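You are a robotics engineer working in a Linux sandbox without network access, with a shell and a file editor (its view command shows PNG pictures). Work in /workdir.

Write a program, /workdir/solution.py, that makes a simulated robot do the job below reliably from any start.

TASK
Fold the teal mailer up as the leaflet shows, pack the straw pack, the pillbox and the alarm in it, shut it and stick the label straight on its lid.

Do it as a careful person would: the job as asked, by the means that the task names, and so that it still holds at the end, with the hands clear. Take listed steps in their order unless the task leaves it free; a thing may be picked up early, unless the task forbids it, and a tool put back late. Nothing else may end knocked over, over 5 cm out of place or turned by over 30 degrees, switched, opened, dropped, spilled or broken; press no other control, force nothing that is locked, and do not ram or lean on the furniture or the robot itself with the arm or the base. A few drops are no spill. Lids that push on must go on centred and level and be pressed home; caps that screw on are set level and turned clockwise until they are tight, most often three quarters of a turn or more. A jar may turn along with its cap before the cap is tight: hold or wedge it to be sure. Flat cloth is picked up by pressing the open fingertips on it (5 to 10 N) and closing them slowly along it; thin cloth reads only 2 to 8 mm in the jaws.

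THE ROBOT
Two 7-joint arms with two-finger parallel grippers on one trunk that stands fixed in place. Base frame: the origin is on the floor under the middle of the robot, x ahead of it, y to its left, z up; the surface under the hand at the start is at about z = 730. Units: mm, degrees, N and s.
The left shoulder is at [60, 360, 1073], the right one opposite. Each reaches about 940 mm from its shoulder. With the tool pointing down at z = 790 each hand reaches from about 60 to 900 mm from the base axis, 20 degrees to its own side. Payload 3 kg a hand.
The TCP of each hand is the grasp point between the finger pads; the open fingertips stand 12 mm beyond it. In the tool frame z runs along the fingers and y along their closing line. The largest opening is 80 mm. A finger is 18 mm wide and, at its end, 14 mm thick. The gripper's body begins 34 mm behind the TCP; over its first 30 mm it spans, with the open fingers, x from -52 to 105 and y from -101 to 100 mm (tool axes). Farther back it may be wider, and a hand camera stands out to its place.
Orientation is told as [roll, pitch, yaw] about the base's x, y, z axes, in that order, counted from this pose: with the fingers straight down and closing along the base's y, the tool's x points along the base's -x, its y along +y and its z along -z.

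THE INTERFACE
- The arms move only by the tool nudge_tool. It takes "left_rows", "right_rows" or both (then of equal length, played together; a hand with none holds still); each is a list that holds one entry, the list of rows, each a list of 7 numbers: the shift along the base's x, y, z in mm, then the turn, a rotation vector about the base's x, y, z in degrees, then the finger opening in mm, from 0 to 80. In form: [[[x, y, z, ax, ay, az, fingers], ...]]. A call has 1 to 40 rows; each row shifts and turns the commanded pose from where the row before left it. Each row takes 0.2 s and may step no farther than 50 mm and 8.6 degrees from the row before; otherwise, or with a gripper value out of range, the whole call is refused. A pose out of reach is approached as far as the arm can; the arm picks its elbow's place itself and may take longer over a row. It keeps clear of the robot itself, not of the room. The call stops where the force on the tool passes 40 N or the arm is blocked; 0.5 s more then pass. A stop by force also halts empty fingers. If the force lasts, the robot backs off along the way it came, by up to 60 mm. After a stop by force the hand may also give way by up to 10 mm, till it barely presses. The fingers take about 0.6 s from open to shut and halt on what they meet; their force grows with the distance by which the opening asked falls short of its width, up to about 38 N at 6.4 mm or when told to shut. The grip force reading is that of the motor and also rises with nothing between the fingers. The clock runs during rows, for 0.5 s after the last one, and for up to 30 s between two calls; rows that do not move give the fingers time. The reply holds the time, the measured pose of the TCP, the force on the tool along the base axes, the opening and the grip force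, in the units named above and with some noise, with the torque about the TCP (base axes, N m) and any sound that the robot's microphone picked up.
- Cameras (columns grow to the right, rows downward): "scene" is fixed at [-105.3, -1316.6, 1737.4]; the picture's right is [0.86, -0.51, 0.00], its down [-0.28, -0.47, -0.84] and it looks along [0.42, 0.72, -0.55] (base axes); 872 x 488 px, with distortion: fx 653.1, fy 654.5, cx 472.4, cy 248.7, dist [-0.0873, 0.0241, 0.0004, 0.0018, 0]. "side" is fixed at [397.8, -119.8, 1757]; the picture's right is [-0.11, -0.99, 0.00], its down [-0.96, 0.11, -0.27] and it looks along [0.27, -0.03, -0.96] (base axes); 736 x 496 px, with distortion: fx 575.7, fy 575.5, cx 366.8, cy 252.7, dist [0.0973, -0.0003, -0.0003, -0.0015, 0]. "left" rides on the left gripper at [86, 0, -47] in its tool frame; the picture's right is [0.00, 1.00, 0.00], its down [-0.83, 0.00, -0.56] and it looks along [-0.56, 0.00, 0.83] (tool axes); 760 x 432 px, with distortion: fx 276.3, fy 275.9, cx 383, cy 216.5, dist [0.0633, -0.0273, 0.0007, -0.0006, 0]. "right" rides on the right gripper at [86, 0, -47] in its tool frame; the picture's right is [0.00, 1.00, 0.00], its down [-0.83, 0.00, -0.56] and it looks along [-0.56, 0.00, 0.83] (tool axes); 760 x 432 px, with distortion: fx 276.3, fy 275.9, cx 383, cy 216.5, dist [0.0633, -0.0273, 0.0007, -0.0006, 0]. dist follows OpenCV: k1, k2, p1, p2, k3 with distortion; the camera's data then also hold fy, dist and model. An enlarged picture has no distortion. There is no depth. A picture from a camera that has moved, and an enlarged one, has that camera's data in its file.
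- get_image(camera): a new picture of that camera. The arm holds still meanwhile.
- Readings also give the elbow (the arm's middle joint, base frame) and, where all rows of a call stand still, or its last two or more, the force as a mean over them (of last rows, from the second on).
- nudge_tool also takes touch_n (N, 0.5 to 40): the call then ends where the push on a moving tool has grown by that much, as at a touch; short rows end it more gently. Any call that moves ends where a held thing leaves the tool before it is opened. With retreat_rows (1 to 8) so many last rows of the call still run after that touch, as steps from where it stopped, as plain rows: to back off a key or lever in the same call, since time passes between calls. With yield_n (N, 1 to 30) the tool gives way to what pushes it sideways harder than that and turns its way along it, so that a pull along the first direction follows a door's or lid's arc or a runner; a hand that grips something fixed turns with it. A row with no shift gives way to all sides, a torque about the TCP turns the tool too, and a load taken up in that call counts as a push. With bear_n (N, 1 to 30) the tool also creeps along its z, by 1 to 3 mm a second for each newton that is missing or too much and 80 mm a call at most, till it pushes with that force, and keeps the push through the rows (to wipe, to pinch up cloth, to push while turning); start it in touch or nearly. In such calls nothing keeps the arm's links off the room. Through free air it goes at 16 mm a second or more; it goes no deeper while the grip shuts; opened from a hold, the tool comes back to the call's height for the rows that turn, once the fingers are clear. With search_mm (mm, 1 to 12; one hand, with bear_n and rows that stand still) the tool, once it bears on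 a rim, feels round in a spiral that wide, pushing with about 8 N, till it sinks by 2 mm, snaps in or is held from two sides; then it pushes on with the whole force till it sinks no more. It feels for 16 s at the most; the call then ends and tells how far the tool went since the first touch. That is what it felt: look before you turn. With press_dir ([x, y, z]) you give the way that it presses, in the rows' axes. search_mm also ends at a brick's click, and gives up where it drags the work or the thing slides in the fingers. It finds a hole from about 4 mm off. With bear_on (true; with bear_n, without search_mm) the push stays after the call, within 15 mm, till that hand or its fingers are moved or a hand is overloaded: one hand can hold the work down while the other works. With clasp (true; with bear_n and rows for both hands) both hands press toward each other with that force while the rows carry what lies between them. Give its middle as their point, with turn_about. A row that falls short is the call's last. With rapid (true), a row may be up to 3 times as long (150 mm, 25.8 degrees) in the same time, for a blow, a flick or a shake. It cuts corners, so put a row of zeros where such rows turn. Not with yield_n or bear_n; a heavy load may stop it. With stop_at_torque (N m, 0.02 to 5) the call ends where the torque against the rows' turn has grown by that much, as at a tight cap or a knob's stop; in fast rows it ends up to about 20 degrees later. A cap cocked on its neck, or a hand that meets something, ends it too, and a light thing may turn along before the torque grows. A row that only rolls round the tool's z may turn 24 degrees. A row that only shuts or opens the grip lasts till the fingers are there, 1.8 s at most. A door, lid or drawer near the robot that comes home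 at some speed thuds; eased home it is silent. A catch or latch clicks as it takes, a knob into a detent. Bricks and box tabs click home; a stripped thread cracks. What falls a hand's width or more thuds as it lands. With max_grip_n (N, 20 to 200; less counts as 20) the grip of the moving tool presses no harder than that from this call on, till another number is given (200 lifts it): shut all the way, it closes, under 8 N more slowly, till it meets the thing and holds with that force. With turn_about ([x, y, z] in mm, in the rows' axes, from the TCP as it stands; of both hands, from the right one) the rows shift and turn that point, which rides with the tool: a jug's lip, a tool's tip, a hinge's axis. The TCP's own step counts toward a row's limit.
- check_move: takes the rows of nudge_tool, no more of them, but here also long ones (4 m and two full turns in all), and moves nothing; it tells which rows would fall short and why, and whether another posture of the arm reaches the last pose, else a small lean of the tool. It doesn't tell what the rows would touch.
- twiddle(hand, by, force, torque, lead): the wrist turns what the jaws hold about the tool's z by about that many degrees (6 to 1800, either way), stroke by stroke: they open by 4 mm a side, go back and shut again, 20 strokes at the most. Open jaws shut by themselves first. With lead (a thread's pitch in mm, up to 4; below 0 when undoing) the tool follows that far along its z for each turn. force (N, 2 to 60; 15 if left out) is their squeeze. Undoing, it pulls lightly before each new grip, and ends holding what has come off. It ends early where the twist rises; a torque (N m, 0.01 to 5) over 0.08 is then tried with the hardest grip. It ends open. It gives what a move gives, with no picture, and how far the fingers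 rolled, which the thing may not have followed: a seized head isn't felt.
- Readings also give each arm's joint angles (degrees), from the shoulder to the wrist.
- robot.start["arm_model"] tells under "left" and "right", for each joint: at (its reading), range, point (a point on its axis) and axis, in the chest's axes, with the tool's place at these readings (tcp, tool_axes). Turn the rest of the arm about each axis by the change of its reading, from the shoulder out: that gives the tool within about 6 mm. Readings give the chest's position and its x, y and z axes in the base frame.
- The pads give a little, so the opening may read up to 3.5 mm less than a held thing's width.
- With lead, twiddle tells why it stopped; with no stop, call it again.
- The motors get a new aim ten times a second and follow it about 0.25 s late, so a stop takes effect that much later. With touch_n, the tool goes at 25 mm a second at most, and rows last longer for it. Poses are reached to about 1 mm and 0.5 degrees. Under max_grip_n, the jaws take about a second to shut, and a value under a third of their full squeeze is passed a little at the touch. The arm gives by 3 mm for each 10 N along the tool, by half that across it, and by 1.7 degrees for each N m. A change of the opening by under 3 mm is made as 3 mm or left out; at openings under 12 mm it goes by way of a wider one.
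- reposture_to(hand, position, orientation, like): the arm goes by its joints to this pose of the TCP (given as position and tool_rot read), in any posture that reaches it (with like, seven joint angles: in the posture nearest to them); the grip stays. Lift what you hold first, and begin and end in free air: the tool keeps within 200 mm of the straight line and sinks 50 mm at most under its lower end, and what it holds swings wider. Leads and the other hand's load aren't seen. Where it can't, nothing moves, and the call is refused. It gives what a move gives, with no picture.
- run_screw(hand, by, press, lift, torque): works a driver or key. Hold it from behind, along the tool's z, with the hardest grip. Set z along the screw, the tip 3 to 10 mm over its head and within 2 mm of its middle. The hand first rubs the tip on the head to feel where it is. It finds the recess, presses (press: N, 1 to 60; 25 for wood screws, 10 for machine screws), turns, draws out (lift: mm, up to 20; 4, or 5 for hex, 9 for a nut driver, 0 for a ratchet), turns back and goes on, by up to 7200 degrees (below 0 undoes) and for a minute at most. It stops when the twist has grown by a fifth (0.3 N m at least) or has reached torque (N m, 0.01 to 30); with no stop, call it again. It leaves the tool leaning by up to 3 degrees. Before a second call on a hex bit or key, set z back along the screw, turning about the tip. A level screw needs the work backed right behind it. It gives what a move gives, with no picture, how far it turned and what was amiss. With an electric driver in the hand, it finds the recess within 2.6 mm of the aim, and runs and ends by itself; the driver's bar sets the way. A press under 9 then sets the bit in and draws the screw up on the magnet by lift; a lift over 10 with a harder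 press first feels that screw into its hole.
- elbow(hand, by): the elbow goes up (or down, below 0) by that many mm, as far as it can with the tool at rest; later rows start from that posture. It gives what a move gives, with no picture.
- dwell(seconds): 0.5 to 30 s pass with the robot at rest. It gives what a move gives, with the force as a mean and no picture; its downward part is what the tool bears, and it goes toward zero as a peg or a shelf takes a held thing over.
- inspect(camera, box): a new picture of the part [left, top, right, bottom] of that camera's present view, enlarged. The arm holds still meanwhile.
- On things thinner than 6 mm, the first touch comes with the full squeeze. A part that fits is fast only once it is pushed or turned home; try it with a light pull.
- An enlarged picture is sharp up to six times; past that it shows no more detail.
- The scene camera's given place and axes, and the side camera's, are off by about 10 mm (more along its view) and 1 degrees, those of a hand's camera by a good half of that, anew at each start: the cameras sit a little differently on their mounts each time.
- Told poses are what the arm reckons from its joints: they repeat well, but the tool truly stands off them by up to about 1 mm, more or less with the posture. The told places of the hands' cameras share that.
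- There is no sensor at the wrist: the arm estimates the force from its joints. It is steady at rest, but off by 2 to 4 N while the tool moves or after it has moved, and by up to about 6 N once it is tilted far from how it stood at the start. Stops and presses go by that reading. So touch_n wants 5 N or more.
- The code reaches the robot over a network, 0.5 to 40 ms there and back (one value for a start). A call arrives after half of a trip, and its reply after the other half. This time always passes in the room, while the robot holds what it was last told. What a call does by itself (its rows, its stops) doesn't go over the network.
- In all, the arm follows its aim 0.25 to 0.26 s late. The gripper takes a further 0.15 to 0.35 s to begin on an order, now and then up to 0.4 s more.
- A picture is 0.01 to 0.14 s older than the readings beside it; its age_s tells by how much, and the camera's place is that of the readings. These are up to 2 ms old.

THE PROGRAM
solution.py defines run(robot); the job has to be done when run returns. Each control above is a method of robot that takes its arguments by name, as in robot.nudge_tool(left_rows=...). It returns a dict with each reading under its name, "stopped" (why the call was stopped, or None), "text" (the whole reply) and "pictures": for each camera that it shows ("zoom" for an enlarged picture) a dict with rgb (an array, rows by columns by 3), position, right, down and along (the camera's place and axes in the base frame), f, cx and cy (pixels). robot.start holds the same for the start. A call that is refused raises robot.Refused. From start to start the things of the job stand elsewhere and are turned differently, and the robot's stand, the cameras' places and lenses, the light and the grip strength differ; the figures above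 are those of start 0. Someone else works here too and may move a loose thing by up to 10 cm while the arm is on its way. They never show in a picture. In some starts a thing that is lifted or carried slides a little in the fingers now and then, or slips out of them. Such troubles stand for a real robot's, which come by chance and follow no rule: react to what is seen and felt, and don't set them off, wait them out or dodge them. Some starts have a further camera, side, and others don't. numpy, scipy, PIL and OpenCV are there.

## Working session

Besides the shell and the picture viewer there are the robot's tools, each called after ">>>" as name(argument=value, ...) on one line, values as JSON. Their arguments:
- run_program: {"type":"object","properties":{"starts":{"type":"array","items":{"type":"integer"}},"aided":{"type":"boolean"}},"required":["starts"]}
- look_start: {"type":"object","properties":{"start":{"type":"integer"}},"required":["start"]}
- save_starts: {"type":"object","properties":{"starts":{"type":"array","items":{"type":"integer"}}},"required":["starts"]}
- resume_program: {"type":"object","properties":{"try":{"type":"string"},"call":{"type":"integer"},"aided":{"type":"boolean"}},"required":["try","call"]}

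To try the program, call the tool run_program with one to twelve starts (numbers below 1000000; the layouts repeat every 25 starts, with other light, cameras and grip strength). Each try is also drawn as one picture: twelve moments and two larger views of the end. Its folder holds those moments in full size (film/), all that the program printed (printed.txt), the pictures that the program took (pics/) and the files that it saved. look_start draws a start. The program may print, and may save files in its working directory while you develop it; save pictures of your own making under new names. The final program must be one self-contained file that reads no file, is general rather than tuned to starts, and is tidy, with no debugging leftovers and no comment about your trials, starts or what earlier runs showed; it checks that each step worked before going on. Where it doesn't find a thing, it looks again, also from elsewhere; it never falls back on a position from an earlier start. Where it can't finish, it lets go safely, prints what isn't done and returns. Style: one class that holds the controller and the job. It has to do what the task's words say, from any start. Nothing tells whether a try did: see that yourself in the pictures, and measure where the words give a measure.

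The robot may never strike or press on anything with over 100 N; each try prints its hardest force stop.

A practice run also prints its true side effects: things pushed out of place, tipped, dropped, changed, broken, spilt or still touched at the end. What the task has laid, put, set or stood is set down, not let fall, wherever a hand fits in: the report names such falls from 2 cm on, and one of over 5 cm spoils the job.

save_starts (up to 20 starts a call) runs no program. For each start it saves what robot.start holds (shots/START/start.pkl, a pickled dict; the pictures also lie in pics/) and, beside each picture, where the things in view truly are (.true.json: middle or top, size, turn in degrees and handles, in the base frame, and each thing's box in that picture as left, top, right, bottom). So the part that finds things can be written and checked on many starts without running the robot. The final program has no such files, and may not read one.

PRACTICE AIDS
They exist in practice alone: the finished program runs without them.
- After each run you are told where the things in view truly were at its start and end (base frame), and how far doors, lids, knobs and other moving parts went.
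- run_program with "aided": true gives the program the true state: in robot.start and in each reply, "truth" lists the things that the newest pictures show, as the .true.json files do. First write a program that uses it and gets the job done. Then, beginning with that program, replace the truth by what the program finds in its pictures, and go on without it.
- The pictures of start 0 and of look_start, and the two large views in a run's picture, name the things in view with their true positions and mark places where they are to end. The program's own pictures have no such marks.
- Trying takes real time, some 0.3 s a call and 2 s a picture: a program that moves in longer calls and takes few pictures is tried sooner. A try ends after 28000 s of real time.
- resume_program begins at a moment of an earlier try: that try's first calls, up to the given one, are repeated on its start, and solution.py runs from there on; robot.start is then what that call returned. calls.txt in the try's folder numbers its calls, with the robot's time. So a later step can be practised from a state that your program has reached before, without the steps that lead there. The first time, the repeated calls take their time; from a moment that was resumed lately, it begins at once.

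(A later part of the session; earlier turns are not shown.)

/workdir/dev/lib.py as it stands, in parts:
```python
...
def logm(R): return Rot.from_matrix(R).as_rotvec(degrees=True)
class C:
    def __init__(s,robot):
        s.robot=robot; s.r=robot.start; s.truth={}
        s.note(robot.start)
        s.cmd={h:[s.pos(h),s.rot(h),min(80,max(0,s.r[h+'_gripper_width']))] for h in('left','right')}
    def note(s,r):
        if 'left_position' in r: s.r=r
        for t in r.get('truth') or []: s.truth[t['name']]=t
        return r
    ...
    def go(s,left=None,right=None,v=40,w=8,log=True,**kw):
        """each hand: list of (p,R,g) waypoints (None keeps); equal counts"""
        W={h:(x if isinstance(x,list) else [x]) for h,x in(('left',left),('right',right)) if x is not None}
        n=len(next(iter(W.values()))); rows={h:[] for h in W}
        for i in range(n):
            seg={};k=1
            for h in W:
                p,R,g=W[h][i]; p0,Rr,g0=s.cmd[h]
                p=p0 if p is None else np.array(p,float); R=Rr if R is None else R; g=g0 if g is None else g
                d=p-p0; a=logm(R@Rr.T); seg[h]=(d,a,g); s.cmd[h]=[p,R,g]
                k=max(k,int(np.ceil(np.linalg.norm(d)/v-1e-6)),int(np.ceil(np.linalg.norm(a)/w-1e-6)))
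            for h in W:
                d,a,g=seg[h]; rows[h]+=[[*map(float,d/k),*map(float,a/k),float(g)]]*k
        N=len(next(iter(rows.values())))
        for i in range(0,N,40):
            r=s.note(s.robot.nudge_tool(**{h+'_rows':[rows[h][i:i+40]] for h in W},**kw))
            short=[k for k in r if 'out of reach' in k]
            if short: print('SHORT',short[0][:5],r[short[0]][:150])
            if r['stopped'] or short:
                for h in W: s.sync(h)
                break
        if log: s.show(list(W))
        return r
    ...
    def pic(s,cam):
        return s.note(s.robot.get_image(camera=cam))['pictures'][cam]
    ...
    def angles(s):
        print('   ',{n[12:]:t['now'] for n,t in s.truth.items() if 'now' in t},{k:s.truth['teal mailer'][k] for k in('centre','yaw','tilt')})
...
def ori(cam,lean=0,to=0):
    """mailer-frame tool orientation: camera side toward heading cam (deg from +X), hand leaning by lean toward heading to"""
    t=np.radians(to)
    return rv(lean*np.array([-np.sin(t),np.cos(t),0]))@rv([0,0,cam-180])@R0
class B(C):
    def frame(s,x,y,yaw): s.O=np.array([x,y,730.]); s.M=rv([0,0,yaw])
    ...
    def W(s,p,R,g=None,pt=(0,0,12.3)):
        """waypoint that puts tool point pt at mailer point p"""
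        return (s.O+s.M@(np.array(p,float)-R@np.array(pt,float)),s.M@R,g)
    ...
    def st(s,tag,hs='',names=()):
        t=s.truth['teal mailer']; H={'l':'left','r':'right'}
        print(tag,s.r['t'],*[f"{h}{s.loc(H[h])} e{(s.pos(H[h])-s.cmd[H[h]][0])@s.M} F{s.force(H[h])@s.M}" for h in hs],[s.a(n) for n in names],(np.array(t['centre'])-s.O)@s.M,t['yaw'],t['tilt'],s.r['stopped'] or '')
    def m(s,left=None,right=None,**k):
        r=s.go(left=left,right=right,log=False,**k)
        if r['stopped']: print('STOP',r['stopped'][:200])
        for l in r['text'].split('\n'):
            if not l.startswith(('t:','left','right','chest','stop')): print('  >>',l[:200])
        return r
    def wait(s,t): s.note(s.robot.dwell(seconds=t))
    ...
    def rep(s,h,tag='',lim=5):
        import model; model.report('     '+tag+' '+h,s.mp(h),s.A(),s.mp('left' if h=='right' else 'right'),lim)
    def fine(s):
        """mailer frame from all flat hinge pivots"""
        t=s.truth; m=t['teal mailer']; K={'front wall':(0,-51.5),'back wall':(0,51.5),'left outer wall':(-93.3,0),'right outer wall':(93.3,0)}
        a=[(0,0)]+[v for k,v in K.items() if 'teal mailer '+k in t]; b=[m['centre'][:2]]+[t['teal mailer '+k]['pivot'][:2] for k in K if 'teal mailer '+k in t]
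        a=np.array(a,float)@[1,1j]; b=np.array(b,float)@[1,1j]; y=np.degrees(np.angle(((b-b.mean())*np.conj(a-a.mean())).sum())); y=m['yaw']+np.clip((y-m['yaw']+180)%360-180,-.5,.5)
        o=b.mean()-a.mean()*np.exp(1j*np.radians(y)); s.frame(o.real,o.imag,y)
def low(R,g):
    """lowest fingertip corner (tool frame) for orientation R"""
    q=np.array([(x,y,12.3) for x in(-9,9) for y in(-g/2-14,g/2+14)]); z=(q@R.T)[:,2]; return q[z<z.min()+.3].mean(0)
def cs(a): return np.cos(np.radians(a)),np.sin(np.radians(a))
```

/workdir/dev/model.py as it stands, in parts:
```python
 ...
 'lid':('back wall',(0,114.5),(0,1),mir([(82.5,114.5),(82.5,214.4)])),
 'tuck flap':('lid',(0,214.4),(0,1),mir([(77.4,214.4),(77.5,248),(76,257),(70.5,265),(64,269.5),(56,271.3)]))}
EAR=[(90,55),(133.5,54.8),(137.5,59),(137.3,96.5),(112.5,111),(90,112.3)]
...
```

View /workdir/dev/m.png

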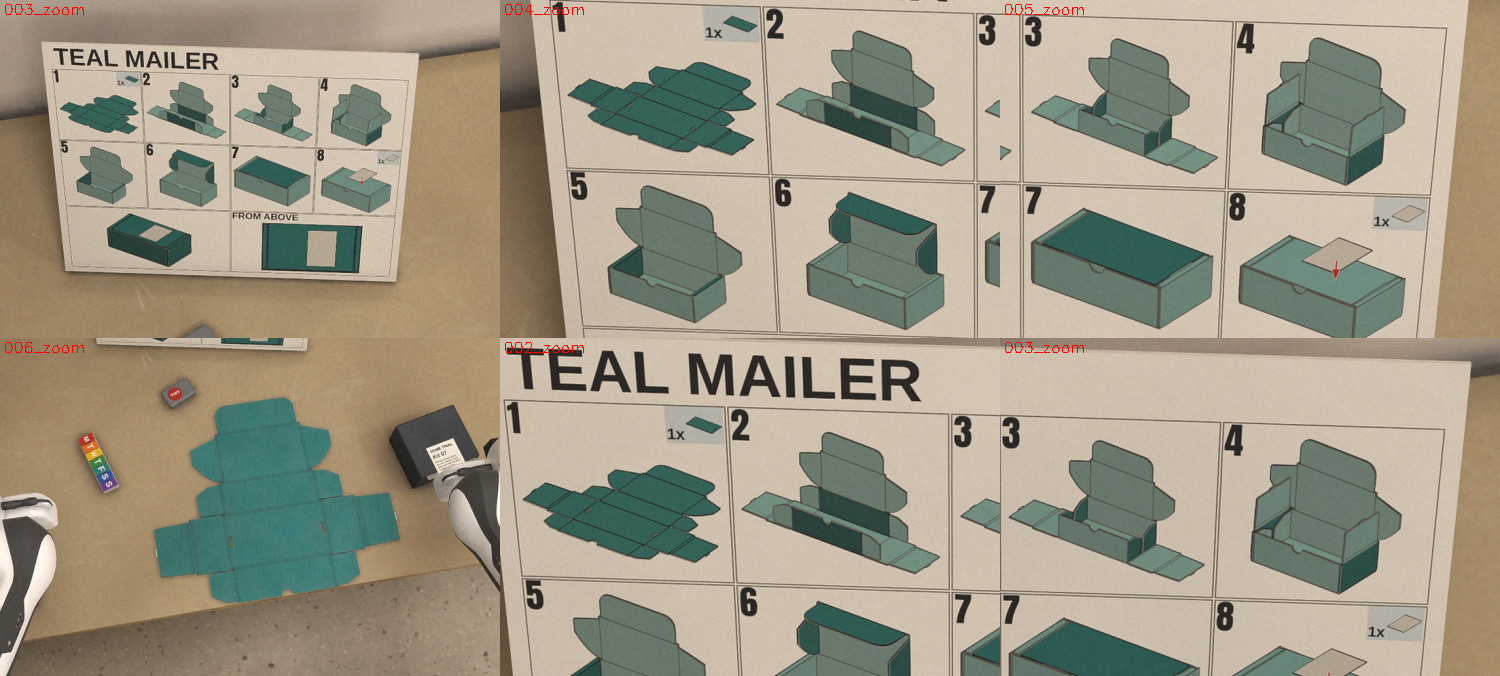

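```bash
cd /workdir
python3 - <<'E'
import re
s=open('/workdir/dev/lib.py').read()
s=s.replace("""            if short: print('SHORT',short[0][:5],r[short[0]][:150])
""","""            if short:
                print('SHORT',short[0][:5],r[short[0]][:200]); raise Abort()
""")
s=s.replace("class C:","class Abort(Exception): pass\nclass C:")
s=s.replace("""        if r['stopped']: print('STOP',r['stopped'][:200])
""","""        if r['stopped']:
            print('STOP',r['stopped'][:200])
            if not ok: raise Abort()
""").replace("def m(s,left=None,right=None,**k):","def m(s,left=None,right=None,ok=False,**k):")
s=s.replace("r=s.note(s.robot.nudge_tool(","s.n=getattr(s,'n',0)+1; r=s.note(s.robot.nudge_tool(")
open('/workdir/dev/lib.py','w').write(s)
E
cat > dev/seq.py <<'E'
from lib import *
Z=np.array([0,0,1.])
def press(c,h,p,R,g,depth=7,up=70):
    pt=low(R,g); p=np.array(p,float)
    c.m(**{h:[c.W(p+[0,0,up],R,g,pt),c.W(p+[0,0,3],R,g,pt)]},v=25); c.m(**{h:c.W(p-[0,0,depth],R,g,pt)},v=1.2)
def up(c,h,d=80,v=25): c.m(**{h:(c.cmd[h][0]+[0,0,d],None,None)},v=v)
def park(c,h,z=170):
    s=-1 if h=='left' else 1
    c.m(**{h:c.W((s*230,0,z),ori(90-90*s),None)})
def pad(R,o,g): return (0,np.sign(R[:,1]@o)*g/2,12.3)
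def padlift(c,h,H,o,L,R,name,gend=20):
    """outer pad against the free edge, up to 90 deg"""
    o=np.array([*o,0.]); H=np.array([*H,0.])
    Wp=lambda r,z,g=80:c.W(H+o*r+Z*z,R,g,pad(R,o,g))
    c.m(**{h:[Wp(L+6,70),Wp(L+6,4)]},v=25); c.m(**{h:Wp(L+6,0.2)},v=1); c.st('down',h[0]); c.m(**{h:Wp(L-3,0.2)},v=2); c.st('edge',h[0],[name])
    path=[]
    for a in (4,8,14,20,30,40,50,60,70,80,90):
        C,S=cs(a); pre=np.interp(a,[0,35,70],[3,3,0]); d=np.interp(a,[0,35,80],[1.2,3,14])
        path.append(Wp((L-pre)*C+1.35*S,1.35+(L-pre)*S-d,np.interp(a,[45,90],[80,gend])))
    for k in (slice(0,3),slice(3,6),slice(6,11)): c.m(**{h:path[k]},v=3); c.st('  fold',h[0],[name])
    return Wp
def s_front(c):
    c.m(left=c.W((-50,-70,150),ori(180),80),right=c.W((120,30,150),ori(0),0)); c.pic('side'); c.fine()
    press(c,'right',(65,45,2.7),ori(0,14,75),0); c.st('hold','r')
    Wp=padlift(c,'left',(-50,-51.5),(0,-1),62.5,ori(180,3,-90),'front wall',30)
    c.m(left=[Wp(50*cs(a)[0]+1.35*cs(a)[1],1.35+50*cs(a)[1]-1.35*cs(a)[0],30) for a in(105,120,135,145,151)],v=4); c.st('over','lr',['front wall']); c.rep('left'); c.rep('right')
    c.wait(10)
    c.m(left=[Wp(-25,48,30),Wp(15,50,30),Wp(15,100,30)],v=10); c.st('free','',['front wall'])
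    up(c,'right',100)
def s_back(c):
    c.m(left=c.W((-45,230,110),ori(180),80),right=c.W((80,130,110),ori(0),0)); c.pic('side'); c.fine()
    press(c,'right',(68,128,2.7),ori(0,14,-70),0); c.st('hold','r')
    Wp=padlift(c,'left',(-42,214.4),(0,1),56.9,ori(180,3,90),'tuck flap',14)
    R=ori(180); P=lambda y,z:c.W((-42,y,z),R,0)
    c.m(left=c.W((-42,214.4,44),R,14),v=3); c.m(left=P(214.4,44)); c.wait(1); c.st('pinch','l',['tuck flap']); print(c.r['left_gripper_width'],c.r['left_grasp_force'])
    up(c,'right',90); c.m(right=c.W((195,0,90),ori(0,10,0),60)); press(c,'right',(195,0,2.7),ori(0,10,0),60); c.st('hold','r')
    for A in((5,10,20),(30,45,60),(75,90),(105,120),(130,138,144)):
        c.m(left=[P(51.5+163.5*cs(a)[0],44+163.5*cs(a)[1]) for a in A],v=8); c.st(' arc','lr',['back wall','lid','tuck flap','front wall','right outer wall','right inner wall'])
    c.rep('left'); c.wait(10)
    c.m(left=[P(51.5+163.5*cs(a)[0],44+163.5*cs(a)[1]) for a in(130,115,100,88)],v=12); c.st(' back','l',['back wall','lid','tuck flap'])
    c.m(left=(None,None,50)); c.wait(.6); up(c,'left',50); up(c,'right',100); c.st('free','',['back wall','lid','tuck flap','front wall'])
E
cat > solution.py <<'E'
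import sys,time; sys.path.insert(0,'/workdir/dev')
from seq import *
def run(robot):
    c=B(robot); c.frame(420,-37,-94)
    try: s_front(c); s_back(c)
    except Abort: pass
    c.pic('scene'); c.angles()
E
```

```text
(no output)
```

>>> run_program(starts=[6], aided=true)

```text
start 6: the program ran to its end; ended at 99 s after 43 calls; force stops 0; side effects: none; picture: runs/016_start6/film.png
truly, at the start (base frame, mm): teal mailer middle [420.0, -37.0, 731.0], turned -94.0 degrees; straw pack middle [598.0, 343.0, 738.0], turned -98.0 degrees; teal mailer inside top [424.0, -38.0, 733.0], turned -94.0 degrees; pillbox middle [693.0, 340.0, 738.0], turned 52.0 degrees; alarm middle [385.0, 362.0, 737.0], turned -114.0 degrees; label middle [622.0, -354.0, 805.0], turned -68.0 degrees; teal mailer left inner wall middle [432.0, 156.0, 731.0], turned to -0.0 degrees (shut 90.0, open 0.0); teal mailer back wall middle [503.0, -43.0, 731.0], turned to -0.0 degrees (shut 90.0, open 0.0); teal mailer right back ear middle [494.0, -155.0, 731.0], turned to 0.0 degrees (shut 90.0, open 0.0); teal mailer left wall top middle [430.0, 122.0, 731.0], turned to -0.0 degrees (shut 90.0, open 0.0); teal mailer right outer wall middle [412.0, -162.0, 731.0], turned to -0.0 degrees (shut 90.0, open 0.0); teal mailer lid middle [584.0, -48.0, 731.0], turned to -0.0 degrees (shut 90.0, open 0.0); teal mailer right lid wing middle [577.0, -153.0, 731.0], turned to 0.0 degrees (shut 90.0, open 0.0); teal mailer left outer wall middle [428.0, 87.0, 731.0], turned to -0.0 degrees (shut 90.0, open 0.0); teal mailer right wall top middle [410.0, -197.0, 731.0], turned to -0.0 degrees (shut 90.0, open 0.0); teal mailer front wall middle [337.0, -32.0, 731.0],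 turned to 0.0 degrees (shut 90.0, open 0.0)
truly, at the end (base frame, mm): teal mailer middle [420.0, -38.0, 732.0], turned -94.0 degrees; straw pack middle [598.0, 343.0, 738.0], turned -98.0 degrees; teal mailer inside top [424.0, -39.0, 733.0], turned -94.0 degrees; pillbox middle [693.0, 340.0, 738.0], turned 52.0 degrees; alarm middle [385.0, 362.0, 737.0], turned -114.0 degrees; label middle [622.0, -354.0, 805.0], turned -68.0 degrees; teal mailer right inner wall middle [408.0, -232.0, 732.0], turned to 0.3 degrees (shut 90.0, open 0.0); teal mailer right wall top middle [410.0, -198.0, 732.0], turned to -0.2 degrees (shut 90.0, open 0.0); teal mailer right outer wall middle [412.0, -163.0, 732.0], turned to 0.0 degrees (shut 90.0, open 0.0); teal mailer right front ear middle [331.0, -146.0, 732.0], turned to -0.0 degrees (shut 90.0, open 0.0); teal mailer right back ear middle [494.0, -156.0, 732.0], turned to 0.1 degrees (shut 90.0, open 0.0); teal mailer right lid wing middle [577.0, -153.0, 732.0], turned to 0.1 degrees (shut 90.0, open 0.0); teal mailer front wall middle [337.0, -33.0, 732.0], turned to 0.6 degrees (shut 90.0, open 0.0); teal mailer back wall middle [503.0, -43.0, 732.0], turned to -0.0 degrees (shut 90.0, open 0.0); teal mailer lid middle [584.0, -48.0, 732.0], turned to 0.0 degrees (shut 90.0, open 0.0); teal mailer left back ear middle [508.0, 69.0, 732.0], turned to 0.0 degrees (shut 90.0, open 0.0)
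truly, parts that move: teal mailer left inner wall turns from 90 (shut) to 0 (open) degrees: -0 at the start, -0 to -0 on the way, -0 at the end; teal mailer back wall turns from 90 (shut) to 0 (open) degrees: -0 at the start, -0 to -0 on the way, -0 at the end; teal mailer right back ear turns from 90 (shut) to 0 (open) degrees: 0 at the start, 0 to 0.1 on the way, 0.1 at the end; teal mailer left wall top turns from 90 (shut) to 0 (open) degrees: -0 at the start, -0 to -0 on the way, -0 at the end; teal mailer right outer wall turns from 90 (shut) to 0 (open) degrees: -0 at the start, -0 to -0 on the way, 0 at the end; teal mailer lid turns from 90 (shut) to 0 (open) degrees: -0 at the start, -0 to 0.1 on the way, 0 at the end; teal mailer right lid wing turns from 90 (shut) to 0 (open) degrees: 0 at the start, 0 to 0.1 on the way, 0.1 at the end; teal mailer left outer wall turns from 90 (shut) to 0 (open) degrees: -0 at the start, -0 to -0 on the way, 0 at the end
 1.5 4.8] F[ 1.2 -1.4 13.1] [0.7] [-0.5  2.2  1. ] -94.0 0 
      left 
      right f-/floor -1.4; f-/table 0.6; f+/floor 1.2; f-/back wall 3.1; f+/table 3.8
free 37.4 [0.7] [-0.5  2.2  1. ] -94.0 0 
hold 46.0 r[ 60.3 141.4   4.6] e[ 1.1 -0.2  4.9] F[ 2.8 -1.5 10.3] [] [ 0.  -0.4  2. ] -94.0 0 
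down 48.8 l[-41.1 237.    2.5] e[ 0.9 -0.4  0.2] F[-0.8 -1.6  0.8] [] [ 0.  -0.4  2. ] -94.0 0 
edge 50.3 l[-42.7 229.4   2.4] e[-0.7  1.   0.1] F[-0.8  1.8  2.9] [-0.0] [ 0.  -0.4  2. ] -94.0 0 
  fold 52.0 l[-40.9 226.   13.9] e[ 1.1 -1.1 -0.6] F[-0.7 -0.9  0.5] [1.3] [ 1.1 -1.3  2. ] -93.0 0 
  fold 54.1 l[-41.4 216.6  33.8] e[ 0.6 -0.4 -0.3] F[-0.8 -0.6  0.2] [1.3] [ 1.1 -1.3  2. ] -93.0 0 
  fold 56.0 l[-41.5 208.1  43.8] e[ 0.5 -0.7 -0.8] F[-0.9 -1.3  0.6] [1.3] [ 1.1 -1.3  2. ] -93.0 0 
pinch 59.5 l[-41.4 213.8  43.8] e[ 0.6 -0.6 -0.2] F[-0.7 -2.  -0.4] [1.3] [ 1.1 -1.3  2. ] -93.0 0 
0.0 31.2
hold 66.0 r[187.1  -0.    4. ] e[ 0.9 -0.1  6.7] F[-0.6 -6.  19.2] [] [ 1.1 -1.3  2. ] -94.0 0 
 arc 68.1 l[-41.3 204.9 100.4] e[ 0.7 -0.2  0.5] F[-0.6 -2.1 -0.5] r[187.1  -0.    4. ] e[ 0.9 -0.1  6.7] F[-0.7 -6.  18.8] [-0.0, 0.0, 1.3, 0.7, -0.0, 0.2] [ 1.1 -1.3  2. ] -94.0 0 
 arc 71.8 l[-41.3 133.4 185.4] e[ 0.6  0.1 -0.2] F[-2.4 -1.4  0.3] r[187.1   0.1   4. ] e[0.9 0.  6.7] F[-1.4 -5.6 18.4] [-0.0, 0.0, 1.3, 0.7, -0.0, 0.2] [ 1.1 -1.3  2. ] -94.0 0 
 arc 74.7 l[-40.9  51.3 206.4] e[ 1.1 -0.3 -1.1] F[-1.2 -2.  -0.8] r[187.1   0.1   4. ] e[0.9 0.  6.7] F[-0.4 -5.5 18.8] [-0.0, 0.0, 1.3, 0.7, -0.0, 0.2] [ 1.1 -1.3  2. ] -94.0 0 
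 arc 77.6 l[-41.  -30.4 185. ] e[ 1.  -0.2 -0.6] F[ 0.9 -1.7  0.5] r[187.1   0.1   4. ] e[0.9 0.  6.7] F[-0.8 -5.4 18.4] [-0.0, 0.0, 1.3, 0.6, -0.0, 0.2] [ 1.1 -1.3  2. ] -94.0 0 
 arc 80.1 l[-41.2 -81.7 139.7] e[ 0.8 -0.9 -0.4] F[-0.1 -1.1  0.7] r[187.1   0.2   4. ] e[0.9 0.1 6.7] F[-1.1 -5.6 19. ] [-0.0, 0.0, 1.3, 0.6, -0.0, 0.3] [ 1.1 -1.3  2. ] -94.0 0 
      left 
 back 94.3 l[-41.7  56.4 206.4] e[ 0.2 -0.8 -1. ] F[-1.4 -3.2  0.7] [-0.0, 0.0, 1.3] [ 1.1 -1.3  2. ] -94.0 0 
free 99.3 [-0.0, 0.0, 1.3, 0.6] [ 1.1 -1.3  2. ] -94.0 0 
    {'left inner wall': -0.0, 'back wall': -0.0, 'right back ear': 0.1, 'left wall top': -0.0, 'right outer wall': 0.0, 'lid': 0.0, 'right lid wing': 0.1, 'left outer wall': 0.0, 'right wall top': -0.2, 'front wall': 0.6, 'left front ear': 0.0, 'right inner wall': 0.3, 'right front ear': -0.0, 'left back ear': 0.0, 'tuck flap': 1.3, 'left lid wing': 0.0} {'centre': [420.0, -38.0, 732.0], 'yaw': -94.0, 'tilt': 0}
```

```bash
cd /workdir && head -12 runs/016_start6/printed.txt; cat runs/016_start6/calls.txt | head -20 | cut -c1-150
```

```text
hold 8.0 r[56.6 31.5  4.4] e[0.4 0.1 4.8] F[ 2.7 -4.4 14.1] [] [-0.4  0.2  1. ] -94.0 0 
down 11.2 l[-49.9 -80.5   2.9] e[ 0.2 -0.4  0.6] F[-1.5 -1.3  1. ] [] [-0.4  0.2  1. ] -94.0 0 
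edge 12.7 l[-50.3 -73.    2.5] e[-0.2 -1.9  0.2] F[-3.1 -5.7  1.7] [-0.0] [-0.5  1.2  1. ] -94.0 0 
  fold 14.4 l[-50.4 -70.5  16.2] e[-0.4 -0.9  0.3] F[-1.4 -1.2  0.2] [0.7] [-0.5  2.2  1. ] -94.0 0 
  fold 16.9 l[-49.9 -59.2  37.4] e[ 0.1 -0.9 -0.3] F[-0.4 -2.   0.4] [0.7] [-0.5  2.2  1. ] -94.0 0 
  fold 19.6 l[-49.9 -38.1  50.6] e[ 0.1 -0.2 -0. ] F[-1.8 -2.9 -0.8] [0.7] [-0.5  2.2  1. ] -94.0 0 
over 23.7 l[-49.7   5.   26.3] e[ 0.3 -1.5 -1.2] F[-0.3 -1.3  1.3] r[56.4 33.   4.3] e[0.2 1.5 4.8] F[ 1.2 -1.4 13.1] [0.7] [-0.5  2.2  1. ] -94.0 0 
      left 
      right f-/floor -1.4; f-/table 0.6; f+/floor 1.2; f-/back wall 3.1; f+/table 3.8
free 37.4 [0.7] [-0.5  2.2  1. ] -94.0 0 
hold 46.0 r[ 60.3 141.4   4.6] e[ 1.1 -0.2  4.9] F[ 2.8 -1.5 10.3] [] [ 0.  -0.4  2. ] -94.0 0 
down 48.8 l[-41.1 237.    2.5] e[ 0.9 -0.4  0.2] F[-0.8 -1.6  0.8] [] [ 0.  -0.4  2. ] -94.0 0 
1 3.1 s nudge_tool
2 3.1 s get_image
3 5.7 s nudge_tool
4 8.0 s nudge_tool
5 9.9 s nudge_tool
6 11.2 s nudge_tool
7 12.7 s nudge_tool
8 14.4 s nudge_tool
9 16.9 s nudge_tool
10 19.6 s nudge_tool
11 23.7 s nudge_tool
12 34.3 s dwell
13 37.4 s nudge_tool
14 38.8 s nudge_tool
15 42.1 s nudge_tool
16 42.2 s get_image
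17 43.7 s nudge_tool
18 46.0 s nudge_tool
19 47.5 s nudge_tool
20 48.8 s nudge_tool
```

```bash
cd /workdir && for r in 010 011 012 015; do echo == $r; head -14 runs/${r}_start2/printed.txt | cut -c1-230; done
```

```text
== 010
 22.8 [-154.5    0.2   47.2] [-1.7 -1.6  0.4] [1.5, 12.8, 107.4]
   back 25.9 [-238.5    0.3   52.1] [ 1.6 -1.8 -1.5] [0.9, 3.1, 52.3]
 29.7 [-154.3    0.4   47.4] [-0.5 -1.9  0.1] [1.5, 10.5, 109.6]
   back 33.0 [-238.5    0.6   51.8] [ 1.3 -1.6 -1.3] [0.9, 3.1, 55.5]
 36.8 [-153.4    0.2   46.8] [-1.2 -0.9 -0.2] [1.2, 10.2, 111.8]
   back 39.9 [-238.2    0.6   51.7] [ 0.6 -1.9 -0.2] [0.9, 3.1, 57.8]
 43.8 [-154.2    0.6   47. ] [-0.3 -1.5  0.1] [1.4, 9.7, 111.3]
waited 54.3 [-154.3    0.6   47. ] [-0.1 -1.5  0.1] [1.2, 9.7, 111.2]
   back 57.4 [-238.2    1.2   51.9] [ 0.3 -1.6 -0.7] [0.9, 3.1, 64.9]
 61.2 [-153.8    1.3   47. ] [-1.6 -2.  -0.4] [1.2, 9.0, 112.6]
waited 91.7 [-153.9    1.3   46.9] [-1.6 -2.  -0.4] [0.9, 9.0, 112.6]
   back 94.8 [-238.6    0.8   51.4] [ 1.9 -1.3 -1. ] [0.9, 3.1, 66.2]
 99.5 [-130.7    0.9   29.9] [-1.  -0.2  1.1] [-0.0, 9.7, 152.2]
   back 103.1 [-238.     1.5   51.3] [-0.1 -1.2 -0.1] [0.1, 3.2, 78.0]
== 011
press 11.6 r[19.2 30.8  6.5] e[-0.8  0.1  4.3] F[ 0.9 -2.7 12.5] [] [-0.3  0.7  1. ] -91.0 0 
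drag 13.9 r[ 19.4 -31.3   6.6] e[-0.6  4.   4.5] F[0.2 5.2 9.8] [] [ -1.9 -48.3   1. ] -93.0 0 
press 15.1 r[19.4 34.8  6.4] e[-0.5  4.1  8.3] F[ 1.3  3.6 18.4] [] [-1.9 17.7  1. ] -93.0 0 
above 19.1 l[ -20.1 -105.2    8.4] e[-0.1 -0.2  0.4] F[ 0.7 -2.  -0.4] r[19.3 34.7  6.4] e[-0.6  3.9  8.3] F[ 0.9  3.4 18.6] [] [-1.9 17.7  1. ] -93.0 0 
down 20.3 l[ -20.5 -104.8    2.2] e[-0.6  0.2  2.2] F[-0.2 -1.9  2.4] [-0.6] [-1.9 17.7  2. ] -93.0 0 
down 21.2 l[ -20.6 -104.9   -2.1] e[-0.7  0.1  2.9] F[-1.8 -1.9  4.8] [-5.8] [-1.9 17.7  2. ] -93.0 1 
down 22.1 l[ -20.5 -104.4   -5.8] e[-0.6  0.5  4.2] F[-2.4 -2.2  7.5] [-10.5] [-1.9 17.7  3. ] -93.0 1 
down 23.5 l[ -19.9 -101.6  -15.5] e[-0.  -2.6  4.5] F[-4.5 -9.1  8.3] [-24.1] [-1.8 16.7  5. ] -92.0 3 
down 24.8 l[-19.5 -96.3 -25.3] e[ 0.3 -3.3  4.7] F[ -2.1 -10.7   8.1] [-39.7] [-2.8 14.7  7. ] -92.0 4 
off 26.5 l[ -21.1 -139.6   -9.1] e[-1.1  0.4  0.9] F[ 0.8 -0.7 -2.1] [-5.6] [-2.8 15.7  2. ] -92.0 1 
up 29.6 l[ -20.9 -122.1  -20.6] e[-0.9 -0.   0.9] F[ 0.5 -1.9 -1.8] [-5.6] [-2.8 15.7  2. ] -92.0 1 
up 31.3 l[ -21.2 -118.6   12.1] e[-1.3  0.6  1.3] F[ 0.5 -1.4 -0.9] [-5.6] [-2.8 15.7  2. ] -92.0 1 
up 33.1 l[-21.  -99.7  38.5] e[-1.   1.   1.2] F[ 0.7 -3.5 -0.7] [-5.6] [-2.8 15.7  2. ] -92.0 1 
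up 34.4 l[-21.1 -86.2  45.8] e[-1.1 -9.5 -4. ] F[ 1.2 -3.2 -0.8] [-5.6] [-2.8 15.7  2. ] -92.0 1 
== 012
{'stopped': None, 'text': 'left hand would fall short: row 27, 28, 29, 30, 31, 32, 33, 34, 35, 36, 37, 38 (row 27: the arm would meet the other arm; short by 7.0 mm and 0.0 degrees; no clear posture reaches the last pose from here
t: 5.4
left_position: [550.6, -101.8, 781.1]
left_tool_rot: [-0.1, -0.6, -90.1]
left_wrist_force: [-1.6, 9.6, -1.1]
left_ft_torque: [-0.52, -0.4, -0.11]
left_gripper_width: 0.0
left_grasp_force: 28.7
left_joint angles: [11.7, 53.4, 36.2, 94.5, -40.6, 45.7, -24.0]
left_elbow: [336.9, 253.0, 1208.0]
left hand out of reach, approached as far as the arm can: row 6 (row 6: the arm would meet the other arm; short by 12.0 mm and 0.0 degrees)
right_position: [550.4, -205.0, 781.5]
right_tool_rot: [0.3, -0.6, 89.7]
right_wrist_force: [2.1, -7.4, -0.4]
== 015
hold 8.7 r[ 60.1 165.1   6.1] e[0.5 0.1 8. ] F[-1.3 -3.8 16.4] [] [-0.3  0.7  2. ] -90.0 0 
SHORT left  row 9 (row 9: the arm is stretched; short by 5.0 mm and 1.0 degrees)
SHORT left  row 1 (row 1: the arm is stretched; short by 21.0 mm and 4.0 degrees)
SHORT left  row 5 (row 5: the arm is stretched; short by 3.0 mm and 0.0 degrees)
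SHORT left  row 3 (row 3: the arm is stretched; short by 4.0 mm and 0.0 degrees)
edge 14.8 l[-82.9 205.5 106.6] e[0. 0. 0.] F[ 0.2 -1.  -0.5] [0.1] [-0.3  0.7  2. ] -90.0 0 
SHORT left  row 3 (row 3: the arm is stretched; short by 6.0 mm and 1.0 degrees)
  fold 15.9 l[-83.  205.5 101.9] e[0. 0. 0.] F[ 1.  -1.6 -0.1] [0.1] [-0.3  0.7  2. ] -90.0 0 
SHORT left  row 1 (row 1: the arm is stretched; short by 4.0 mm and 0.0 degrees)
  fold 16.6 l[-83.2 205.  100.8] e[0. 0. 0.] F[ 0.4 -1.4 -1.3] [0.1] [-0.3  0.7  2. ] -90.0 0 
SHORT left  row 2 (row 2: the arm is stretched; short by 6.0 mm and 1.0 degrees)
  fold 17.6 l[-81.9 205.2  98.7] e[0. 0. 0.] F[-0.1 -1.4  0.1] [0.1] [-0.3  0.7  2. ] -90.0 0 
SHORT left  row 2 (row 2: the arm is stretched; short by 5.0 mm and 1.0 degrees)
  fold 18.5 l[-80.9 204.5  95.9] e[0. 0. 0.] F[ 1.9 -1.7 -0.6] [0.1] [-0.3  0.7  2. ] -90.0 0 
```

```bash
cd /workdir && for r in 007 008 009; do echo == $r; head -16 runs/${r}_start2/printed.txt | cut -c1-200; done
```

```text
== 007
t 7.3 l [552.6, 111.3, 742.6] e[0.2, 0.6, 0.3] [0.0, 0.0, -90.5] F[-1.8, -0.9, -0.6] g30.1 | r [550.0, -199.1, 745.1] e[0.3, 0.2, 8.1] [-0.1, -0.1, 89.7] F[-6.4, -2.4, 20.7] g49.9  
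t 8.9 l [552.3, 103.6, 742.3] e[-0.0, 2.4, 0.0] [0.0, 0.1, -90.4] F[-1.9, 3.9, 1.2] g30.1  
 [-232.5   -0.    19.8] [-7.  -0.5 -0.8] [2.6, 0.8, 0.5] [551.0, -129.0, 731.0]
 [-2.317e+02 -1.000e-01  2.640e+01] [-5.2 -1.6 -0.7] [2.6, 3.8, 3.6] [551.0, -129.0, 731.0]
 [-230.6   -0.    32. ] [-5.3 -0.2 -1.6] [2.5, 6.3, 6.1] [551.0, -129.0, 731.0]
 [-229.3   -0.    36.1] [-6.  -1.6 -0.7] [2.5, 8.3, 8.1] [551.0, -129.0, 731.0]
 [-227.8    0.4   39.6] [-6.2 -3.1 -0.9] [0.9, 11.6, 11.4] [551.0, -129.0, 731.0]
 [-226.1    0.3   41.9] [-7.1 -0.8  0.4] [-0.0, 13.5, 13.7] [551.0, -129.0, 731.0]
 [-2.255e+02  2.000e-01  4.310e+01] [-9.7 -0.8  2.1] [-0.0, 13.8, 14.6] [551.0, -129.0, 731.0]
 [-2.252e+02  2.000e-01  4.390e+01] [-10.2  -1.6   2.6] [-0.0, 14.1, 15.0] [551.0, -130.0, 731.0]
 [-2.252e+02  2.000e-01  4.390e+01] [-10.4  -1.6   2.9] [-0.0, 14.1, 15.0] [551.0, -130.0, 731.0]
 [-2.251e+02  2.000e-01  4.390e+01] [-10.3  -1.6   2.9] [-0.0, 14.1, 15.0] [551.0, -130.0, 731.0]
 [-2.251e+02  2.000e-01  4.390e+01] [-10.2  -1.5   2.9] [-0.0, 14.1, 15.0] [551.0, -130.0, 731.0]
 [-2.251e+02  2.000e-01  4.390e+01] [-10.1  -1.5   2.7] [-0.0, 14.1, 15.0] [551.0, -130.0, 731.0]
 [-225.     0.3   43.9] [-10.   -1.5   2.7] [-0.0, 14.1, 15.0] [551.0, -130.0, 731.0]
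 [-225.     0.3   43.9] [-10.   -1.4   2.8] [-0.0, 14.1, 15.0] [551.0, -130.0, 731.0]
== 008
 [-232.4   -0.2   21.4] [-6.5 -0.7 -1.7] [2.7, 1.4, 1.1]
 [-229.2   -0.    34.1] [-5.1 -1.9 -0.2] [-0.0, 9.9, 9.7]
 [-223.5    0.1   46.3] [-7.3 -1.9  1.3] [-0.0, 15.3, 16.4]
 [-215.1    0.4   57.4] [-6.8 -3.4  3.9] [-0.1, 15.4, 29.6]
 [-200.     0.6   62.4] [-2.8 -1.9  0.8] [-0.0, 10.4, 53.1]
 [-184.5    0.4   60.2] [-1.9 -0.6 -1. ] [0.1, 10.8, 67.9]
 [-169.7    0.2   60.5] [-1.9 -1.1 -0.4] [6.4, 12.0, 75.4]
back [-239.6    0.4   60.6] [ 1.3 -1.9 -1.5] [0.5, 2.9, 36.2]
wait [-239.4    0.4   60.5] [ 1.3 -2.  -1.6] [0.5, 2.9, 36.2]
 [-168.7    0.3   51.5] [ 0.1 -0.5 -0.3] [0.5, 2.9, 36.2]
 [-149.6    0.1   52. ] [ 1.2 -1.3 -0.7] [0.5, 2.8, 36.2]
 [-129.2   -0.1   51.9] [ 0.2 -1.5 -0.8] [0.5, 2.8, 36.2]
back [-239.3    0.4   51.6] [ 0.3 -1.8 -1.5] [-0.0, 2.2, 34.1]
wait [-239.1    0.    51.9] [ 0.4 -2.1 -1.1] [-0.0, 2.2, 34.1]
== 009
 [-169.1   -0.3   46.7] [-2.1 -1.5 -0.5] [4.8, 10.7, 82.2]
back [-238.3   -0.1   51.2] [ 0.6 -2.6 -1.2] [0.8, 3.1, 42.0]
 [-153.8   -0.4   47.4] [-1.5 -1.5 -0.8] [1.1, 11.9, 109.4]
back [-238.1   -0.3   51.8] [ 1.2 -2.7 -0.4] [0.8, 3.1, 53.5]
 [-138.5    0.2   41.6] [-2.1 -3.2 -0.1] [2.6, 10.9, 133.4]
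back [-237.7    0.6   51.3] [ 0.1 -2.1 -1. ] [0.4, 3.1, 66.6]
 [-130.     0.5   30.1] [ 0.4 -0.4  0.2] [-0.0, 9.8, 152.3]
back [-237.9    0.8   51.1] [ 0.9 -2.3 -0.6] [0.4, 3.2, 77.1]
 [-127.4    0.8   21.6] [ 0.6 -1.1  4. ] [-0.0, 20.8, 154.3]
back [-237.6    0.4   50.9] [ 0.8 -2.2 -0.3] [0.1, 6.6, 84.5]
```

```bash
cd /workdir && cat > solution.py <<'E'
import sys,time; sys.path.insert(0,'/workdir/dev')
from seq import *
def run(robot):
    c=B(robot); c.frame(420,-37,-94); t0=time.time()
    c.m(left=c.W((-50,-70,150),ori(180),80),right=c.W((120,30,150),ori(0),0)); c.pic('side'); c.fine()
    press(c,'right',(65,45,2.7),ori(0,14,75),0,10); c.st('hold','r')
    o=np.array([0,-1,0.]); H=np.array([-50,-51.5,0]); L=62.5
    for R,pt,g,pre in((ori(180,3,-90),None,80,5),(ori(180,3,-90),None,80,8),(ori(-90,2,-90),(-9,0,12.3),20,6)):
        if pt is None: pt=pad(R,o,g)
        else: H[0]=-70
        Wp=lambda r,z:c.W(H+o*r+Z*z,R,g,pt)
        c.m(left=[Wp(L+8,40),Wp(L+8,4)],v=25); c.m(left=Wp(L+8,0.2),v=1); c.st('down','l'); c.m(left=Wp(L-pre,0.2),v=1.5); c.st('edge','lr',['front wall'])
        for z in(2,4,8,12):
            c.m(left=Wp(np.sqrt((L-pre)**2-z*z),.2+z),v=1); c.st(' up','l',['front wall'])
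        c.m(left=Wp(L+8,14),v=5)
    print(time.time()-t0)
E
```

```text
(no output)
```

>>> run_program(starts=[6], aided=true)

```text
start 6: the program ran to its end; ended at 46 s after 28 calls; force stops 0; side effects: kit box is still touched; picture: runs/017_start6/film.png
truly, at the start (base frame, mm): teal mailer middle [420.0, -37.0, 731.0], turned -94.0 degrees; straw pack middle [598.0, 343.0, 738.0], turned -98.0 degrees; teal mailer inside top [424.0, -38.0, 733.0], turned -94.0 degrees; pillbox middle [693.0, 340.0, 738.0], turned 52.0 degrees; alarm middle [385.0, 362.0, 737.0], turned -114.0 degrees; label middle [622.0, -354.0, 805.0], turned -68.0 degrees; teal mailer left inner wall middle [432.0, 156.0, 731.0], turned to -0.0 degrees (shut 90.0, open 0.0); teal mailer back wall middle [503.0, -43.0, 731.0], turned to -0.0 degrees (shut 90.0, open 0.0); teal mailer right back ear middle [494.0, -155.0, 731.0], turned to 0.0 degrees (shut 90.0, open 0.0); teal mailer left wall top middle [430.0, 122.0, 731.0], turned to -0.0 degrees (shut 90.0, open 0.0); teal mailer right outer wall middle [412.0, -162.0, 731.0], turned to -0.0 degrees (shut 90.0, open 0.0); teal mailer lid middle [584.0, -48.0, 731.0], turned to -0.0 degrees (shut 90.0, open 0.0); teal mailer right lid wing middle [577.0, -153.0, 731.0], turned to 0.0 degrees (shut 90.0, open 0.0); teal mailer left outer wall middle [428.0, 87.0, 731.0], turned to -0.0 degrees (shut 90.0, open 0.0); teal mailer right wall top middle [410.0, -197.0, 731.0], turned to -0.0 degrees (shut 90.0, open 0.0); teal mailer front wall middle [337.0, -32.0, 731.0], turned to 0.0 degrees (shut 90.0, open 0.0)
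truly, at the end (base frame, mm): teal mailer middle [425.0, -36.0, 731.0], turned -96.0 degrees; straw pack middle [598.0, 343.0, 738.0], turned -98.0 degrees; teal mailer inside top [429.0, -36.0, 733.0], turned -96.0 degrees; pillbox middle [693.0, 340.0, 738.0], turned 52.0 degrees; alarm middle [385.0, 362.0, 737.0], turned -114.0 degrees; label middle [622.0, -354.0, 805.0], turned -68.0 degrees; teal mailer right back ear middle [495.0, -156.0, 732.0], turned to 0.1 degrees (shut 90.0, open 0.0); teal mailer back wall middle [508.0, -44.0, 731.0], turned to 0.0 degrees (shut 90.0, open 0.0); teal mailer right outer wall middle [413.0, -160.0, 732.0], turned to 0.2 degrees (shut 90.0, open 0.0); teal mailer left front ear middle [355.0, 84.0, 732.0], turned to -0.0 degrees (shut 90.0, open 0.0); teal mailer front wall middle [343.0, -28.0, 732.0], turned to 0.5 degrees (shut 90.0, open 0.0); teal mailer right wall top middle [410.0, -195.0, 732.0], turned to -0.0 degrees (shut 90.0, open 0.0); teal mailer right front ear middle [333.0, -140.0, 732.0], turned to -0.0 degrees (shut 90.0, open 0.0); teal mailer right lid wing middle [579.0, -157.0, 732.0], turned to 0.0 degrees (shut 90.0, open 0.0); teal mailer right inner wall middle [406.0, -229.0, 732.0], turned to -0.0 degrees (shut 90.0, open 0.0); teal mailer lid middle [589.0, -52.0, 732.0], turned to 0.2 degrees (shut 90.0, open 0.0)
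truly, parts that move: teal mailer left inner wall turns from 90 (shut) to 0 (open) degrees: -0 at the start, -0 to -0 on the way, -0 at the end; teal mailer back wall turns from 90 (shut) to 0 (open) degrees: -0 at the start, -0 to 2.2 on the way, 0 at the end; teal mailer right back ear turns from 90 (shut) to 0 (open) degrees: 0 at the start, 0 to 0.1 on the way, 0.1 at the end; teal mailer left wall top turns from 90 (shut) to 0 (open) degrees: -0 at the start, -0 to -0 on the way, -0 at the end; teal mailer right outer wall turns from 90 (shut) to 0 (open) degrees: -0 at the start, -0 to 0.4 on the way, 0.2 at the end; teal mailer lid turns from 90 (shut) to 0 (open) degrees: -0 at the start, -0 to 0.2 on the way, 0.2 at the end; teal mailer right lid wing turns from 90 (shut) to 0 (open) degrees: 0 at the start, 0 to 0 on the way, 0 at the end; teal mailer left outer wall turns from 90 (shut) to 0 (open) degrees: -0 at the start, -0 to 0.1 on the way, 0.1 at the end
hold 8.3 r[56.2 31.9  3.7] e[0.1 0.4 7.1] F[ 3.2 -6.5 22.1] [] [-0.4  0.2  1. ] -94.0 0 
down 11.6 l[-49.6 -82.4   2.8] e[ 0.4 -0.3  0.5] F[-1.8 -0.6  2.4] [] [-0.4  0.2  1. ] -94.0 0 
edge 13.9 l[-50.7 -71.6   2.5] e[-0.6 -2.4  0.2] F[-2.  -7.2  1.5] r[56.1 33.5  3.8] e[-0.   1.9  7.3] F[ 1.2 -3.2 20.5] [-0.0] [-0.5  2.2  1. ] -94.0 0 
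 up 15.1 l[-50.6 -70.8   3.2] e[-0.6 -1.8 -1.1] F[-1.8 -4.7 -1.7] [0.3] [-0.6  3.2  2. ] -94.0 0 
 up 16.2 l[-50.1 -69.8   7. ] e[-0.  -0.8  0.7] F[-1.6 -2.1 -0.4] [1.2] [-0.6  3.2  1. ] -95.0 0 
 up 17.7 l[-49.4 -69.5  10.2] e[ 0.6 -1.  -0.1] F[ 0.2 -2.   0.9] [1.2] [-0.6  3.2  1. ] -95.0 0 
 up 19.2 l[-50.2 -69.1  14.4] e[-0.2 -1.3  0.1] F[-0.3  0.1  0.2] [1.2] [-0.6  3.2  1. ] -95.0 0 
down 22.9 l[-49.8 -83.1   2.9] e[ 0.2 -1.   0.6] F[-1.5 -0.3  1.2] [] [-0.6  3.2  1. ] -95.0 0 
edge 25.6 l[-50.6 -69.4   2.6] e[-0.6 -3.2  0.3] F[-4.1 -9.5  1.7] r[56.1 34.3  3.6] e[-0.1  2.7  7.1] F[ 0.6 -0.9 19.7] [1.1] [-1.7  4.1  1. ] -95.0 0 
 up 26.7 l[-50.8 -68.8   3.5] e[-0.8 -2.8 -0.8] F[-4.  -7.6  0.2] [1.8] [-1.7  4.1  2. ] -95.0 0 
 up 27.8 l[-50.9 -68.2   4.7] e[-0.8 -2.3 -1.6] F[-5.3 -6.4 -1.4] [2.8] [-1.7  4.1  2. ] -95.0 0 
 up 29.3 l[-50.7 -68.    9.3] e[-0.7 -2.5 -1. ] F[-4.8 -7.  -0.1] [4.1] [-1.7  5.1  2. ] -95.0 1 
 up 30.8 l[-51.2 -67.   13.3] e[-1.1 -2.3 -1. ] F[-3.9 -5.7  0.1] [5.1] [-1.7  5.1  3. ] -96.0 2 
down 36.8 l[ -69.5 -130.4    1.1] e[0.6 0.5 1.2] F[-1.6 -1.8  1.1] [] [-1.7  5.1  1. ] -96.0 0 
edge 39.2 l[ -69.2 -117.2    1. ] e[ 0.9 -0.2  1.1] F[-0.3 -2.1  0.3] r[55.9 35.2  3.7] e[-0.2  3.6  7.2] F[ 0.1  0.9 19.1] [0.5] [-1.7  5.1  1. ] -96.0 0 
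 up 40.4 l[ -69.2 -116.8    2.8] e[0.9 0.2 0.9] F[-0.  -1.4 -0.4] [0.5] [-1.7  5.1  1. ] -96.0 0 
 up 41.5 l[ -69.4 -117.     4.4] e[ 0.7 -0.2  0.5] F[-0.6 -2.1  0.2] [0.5] [-1.7  5.1  1. ] -96.0 0 
 up 43.0 l[ -69.2 -116.3    8.5] e[0.8 0.1 0.6] F[-0.8  0.  -0.4] [0.5] [-1.7  5.1  1. ] -96.0 0 
 up 44.5 l[ -69.9 -115.9   12.6] e[ 0.1 -0.2  0.7] F[-1.3 -0.5  0.1] [0.5] [-1.7  5.1  1. ] -96.0 0 
53.28750538825989
```

```bash
cd /workdir && cat > solution.py <<'E'
import sys,time; sys.path.insert(0,'/workdir/dev')
from seq import *
def run(robot):
    c=B(robot); c.frame(420,-37,-94); t0=time.time()
    c.m(left=c.W((-100,-70,150),ori(180),80),right=c.W((120,30,150),ori(90),48)); c.pic('side'); c.fine()
    press(c,'right',(54,20,2.7),ori(90,14,90),48,12); c.st('hold','r')
    o=np.array([0,-1,0.]); H=np.array([-76,-51.5,0]); L=62.5
    for R,pt,g,pre in((ori(180,3,-90),None,80,7),):
        if pt is None: pt=pad(R,o,g)
        Wp=lambda r,z:c.W(H+o*r+Z*z,R,g,pt)
        c.m(left=[Wp(L+8,40),Wp(L+8,4)],v=25); c.m(left=Wp(L+8,0.2),v=1); c.st('down','l'); c.m(left=Wp(L-pre,0.2),v=1.5); c.st('edge','lr',['front wall']); c.rep('left')
        for z in(3,8,14,20,26,32,38,44):
            c.m(left=Wp(np.sqrt((L-pre*min(1,(56-z)/30))**2-z*z),.2+z),v=1.5); c.st(' up','lr',['front wall'])
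        c.m(left=Wp(L+8,44),v=5)
    print(time.time()-t0)
E
```

```text
(no output)
```

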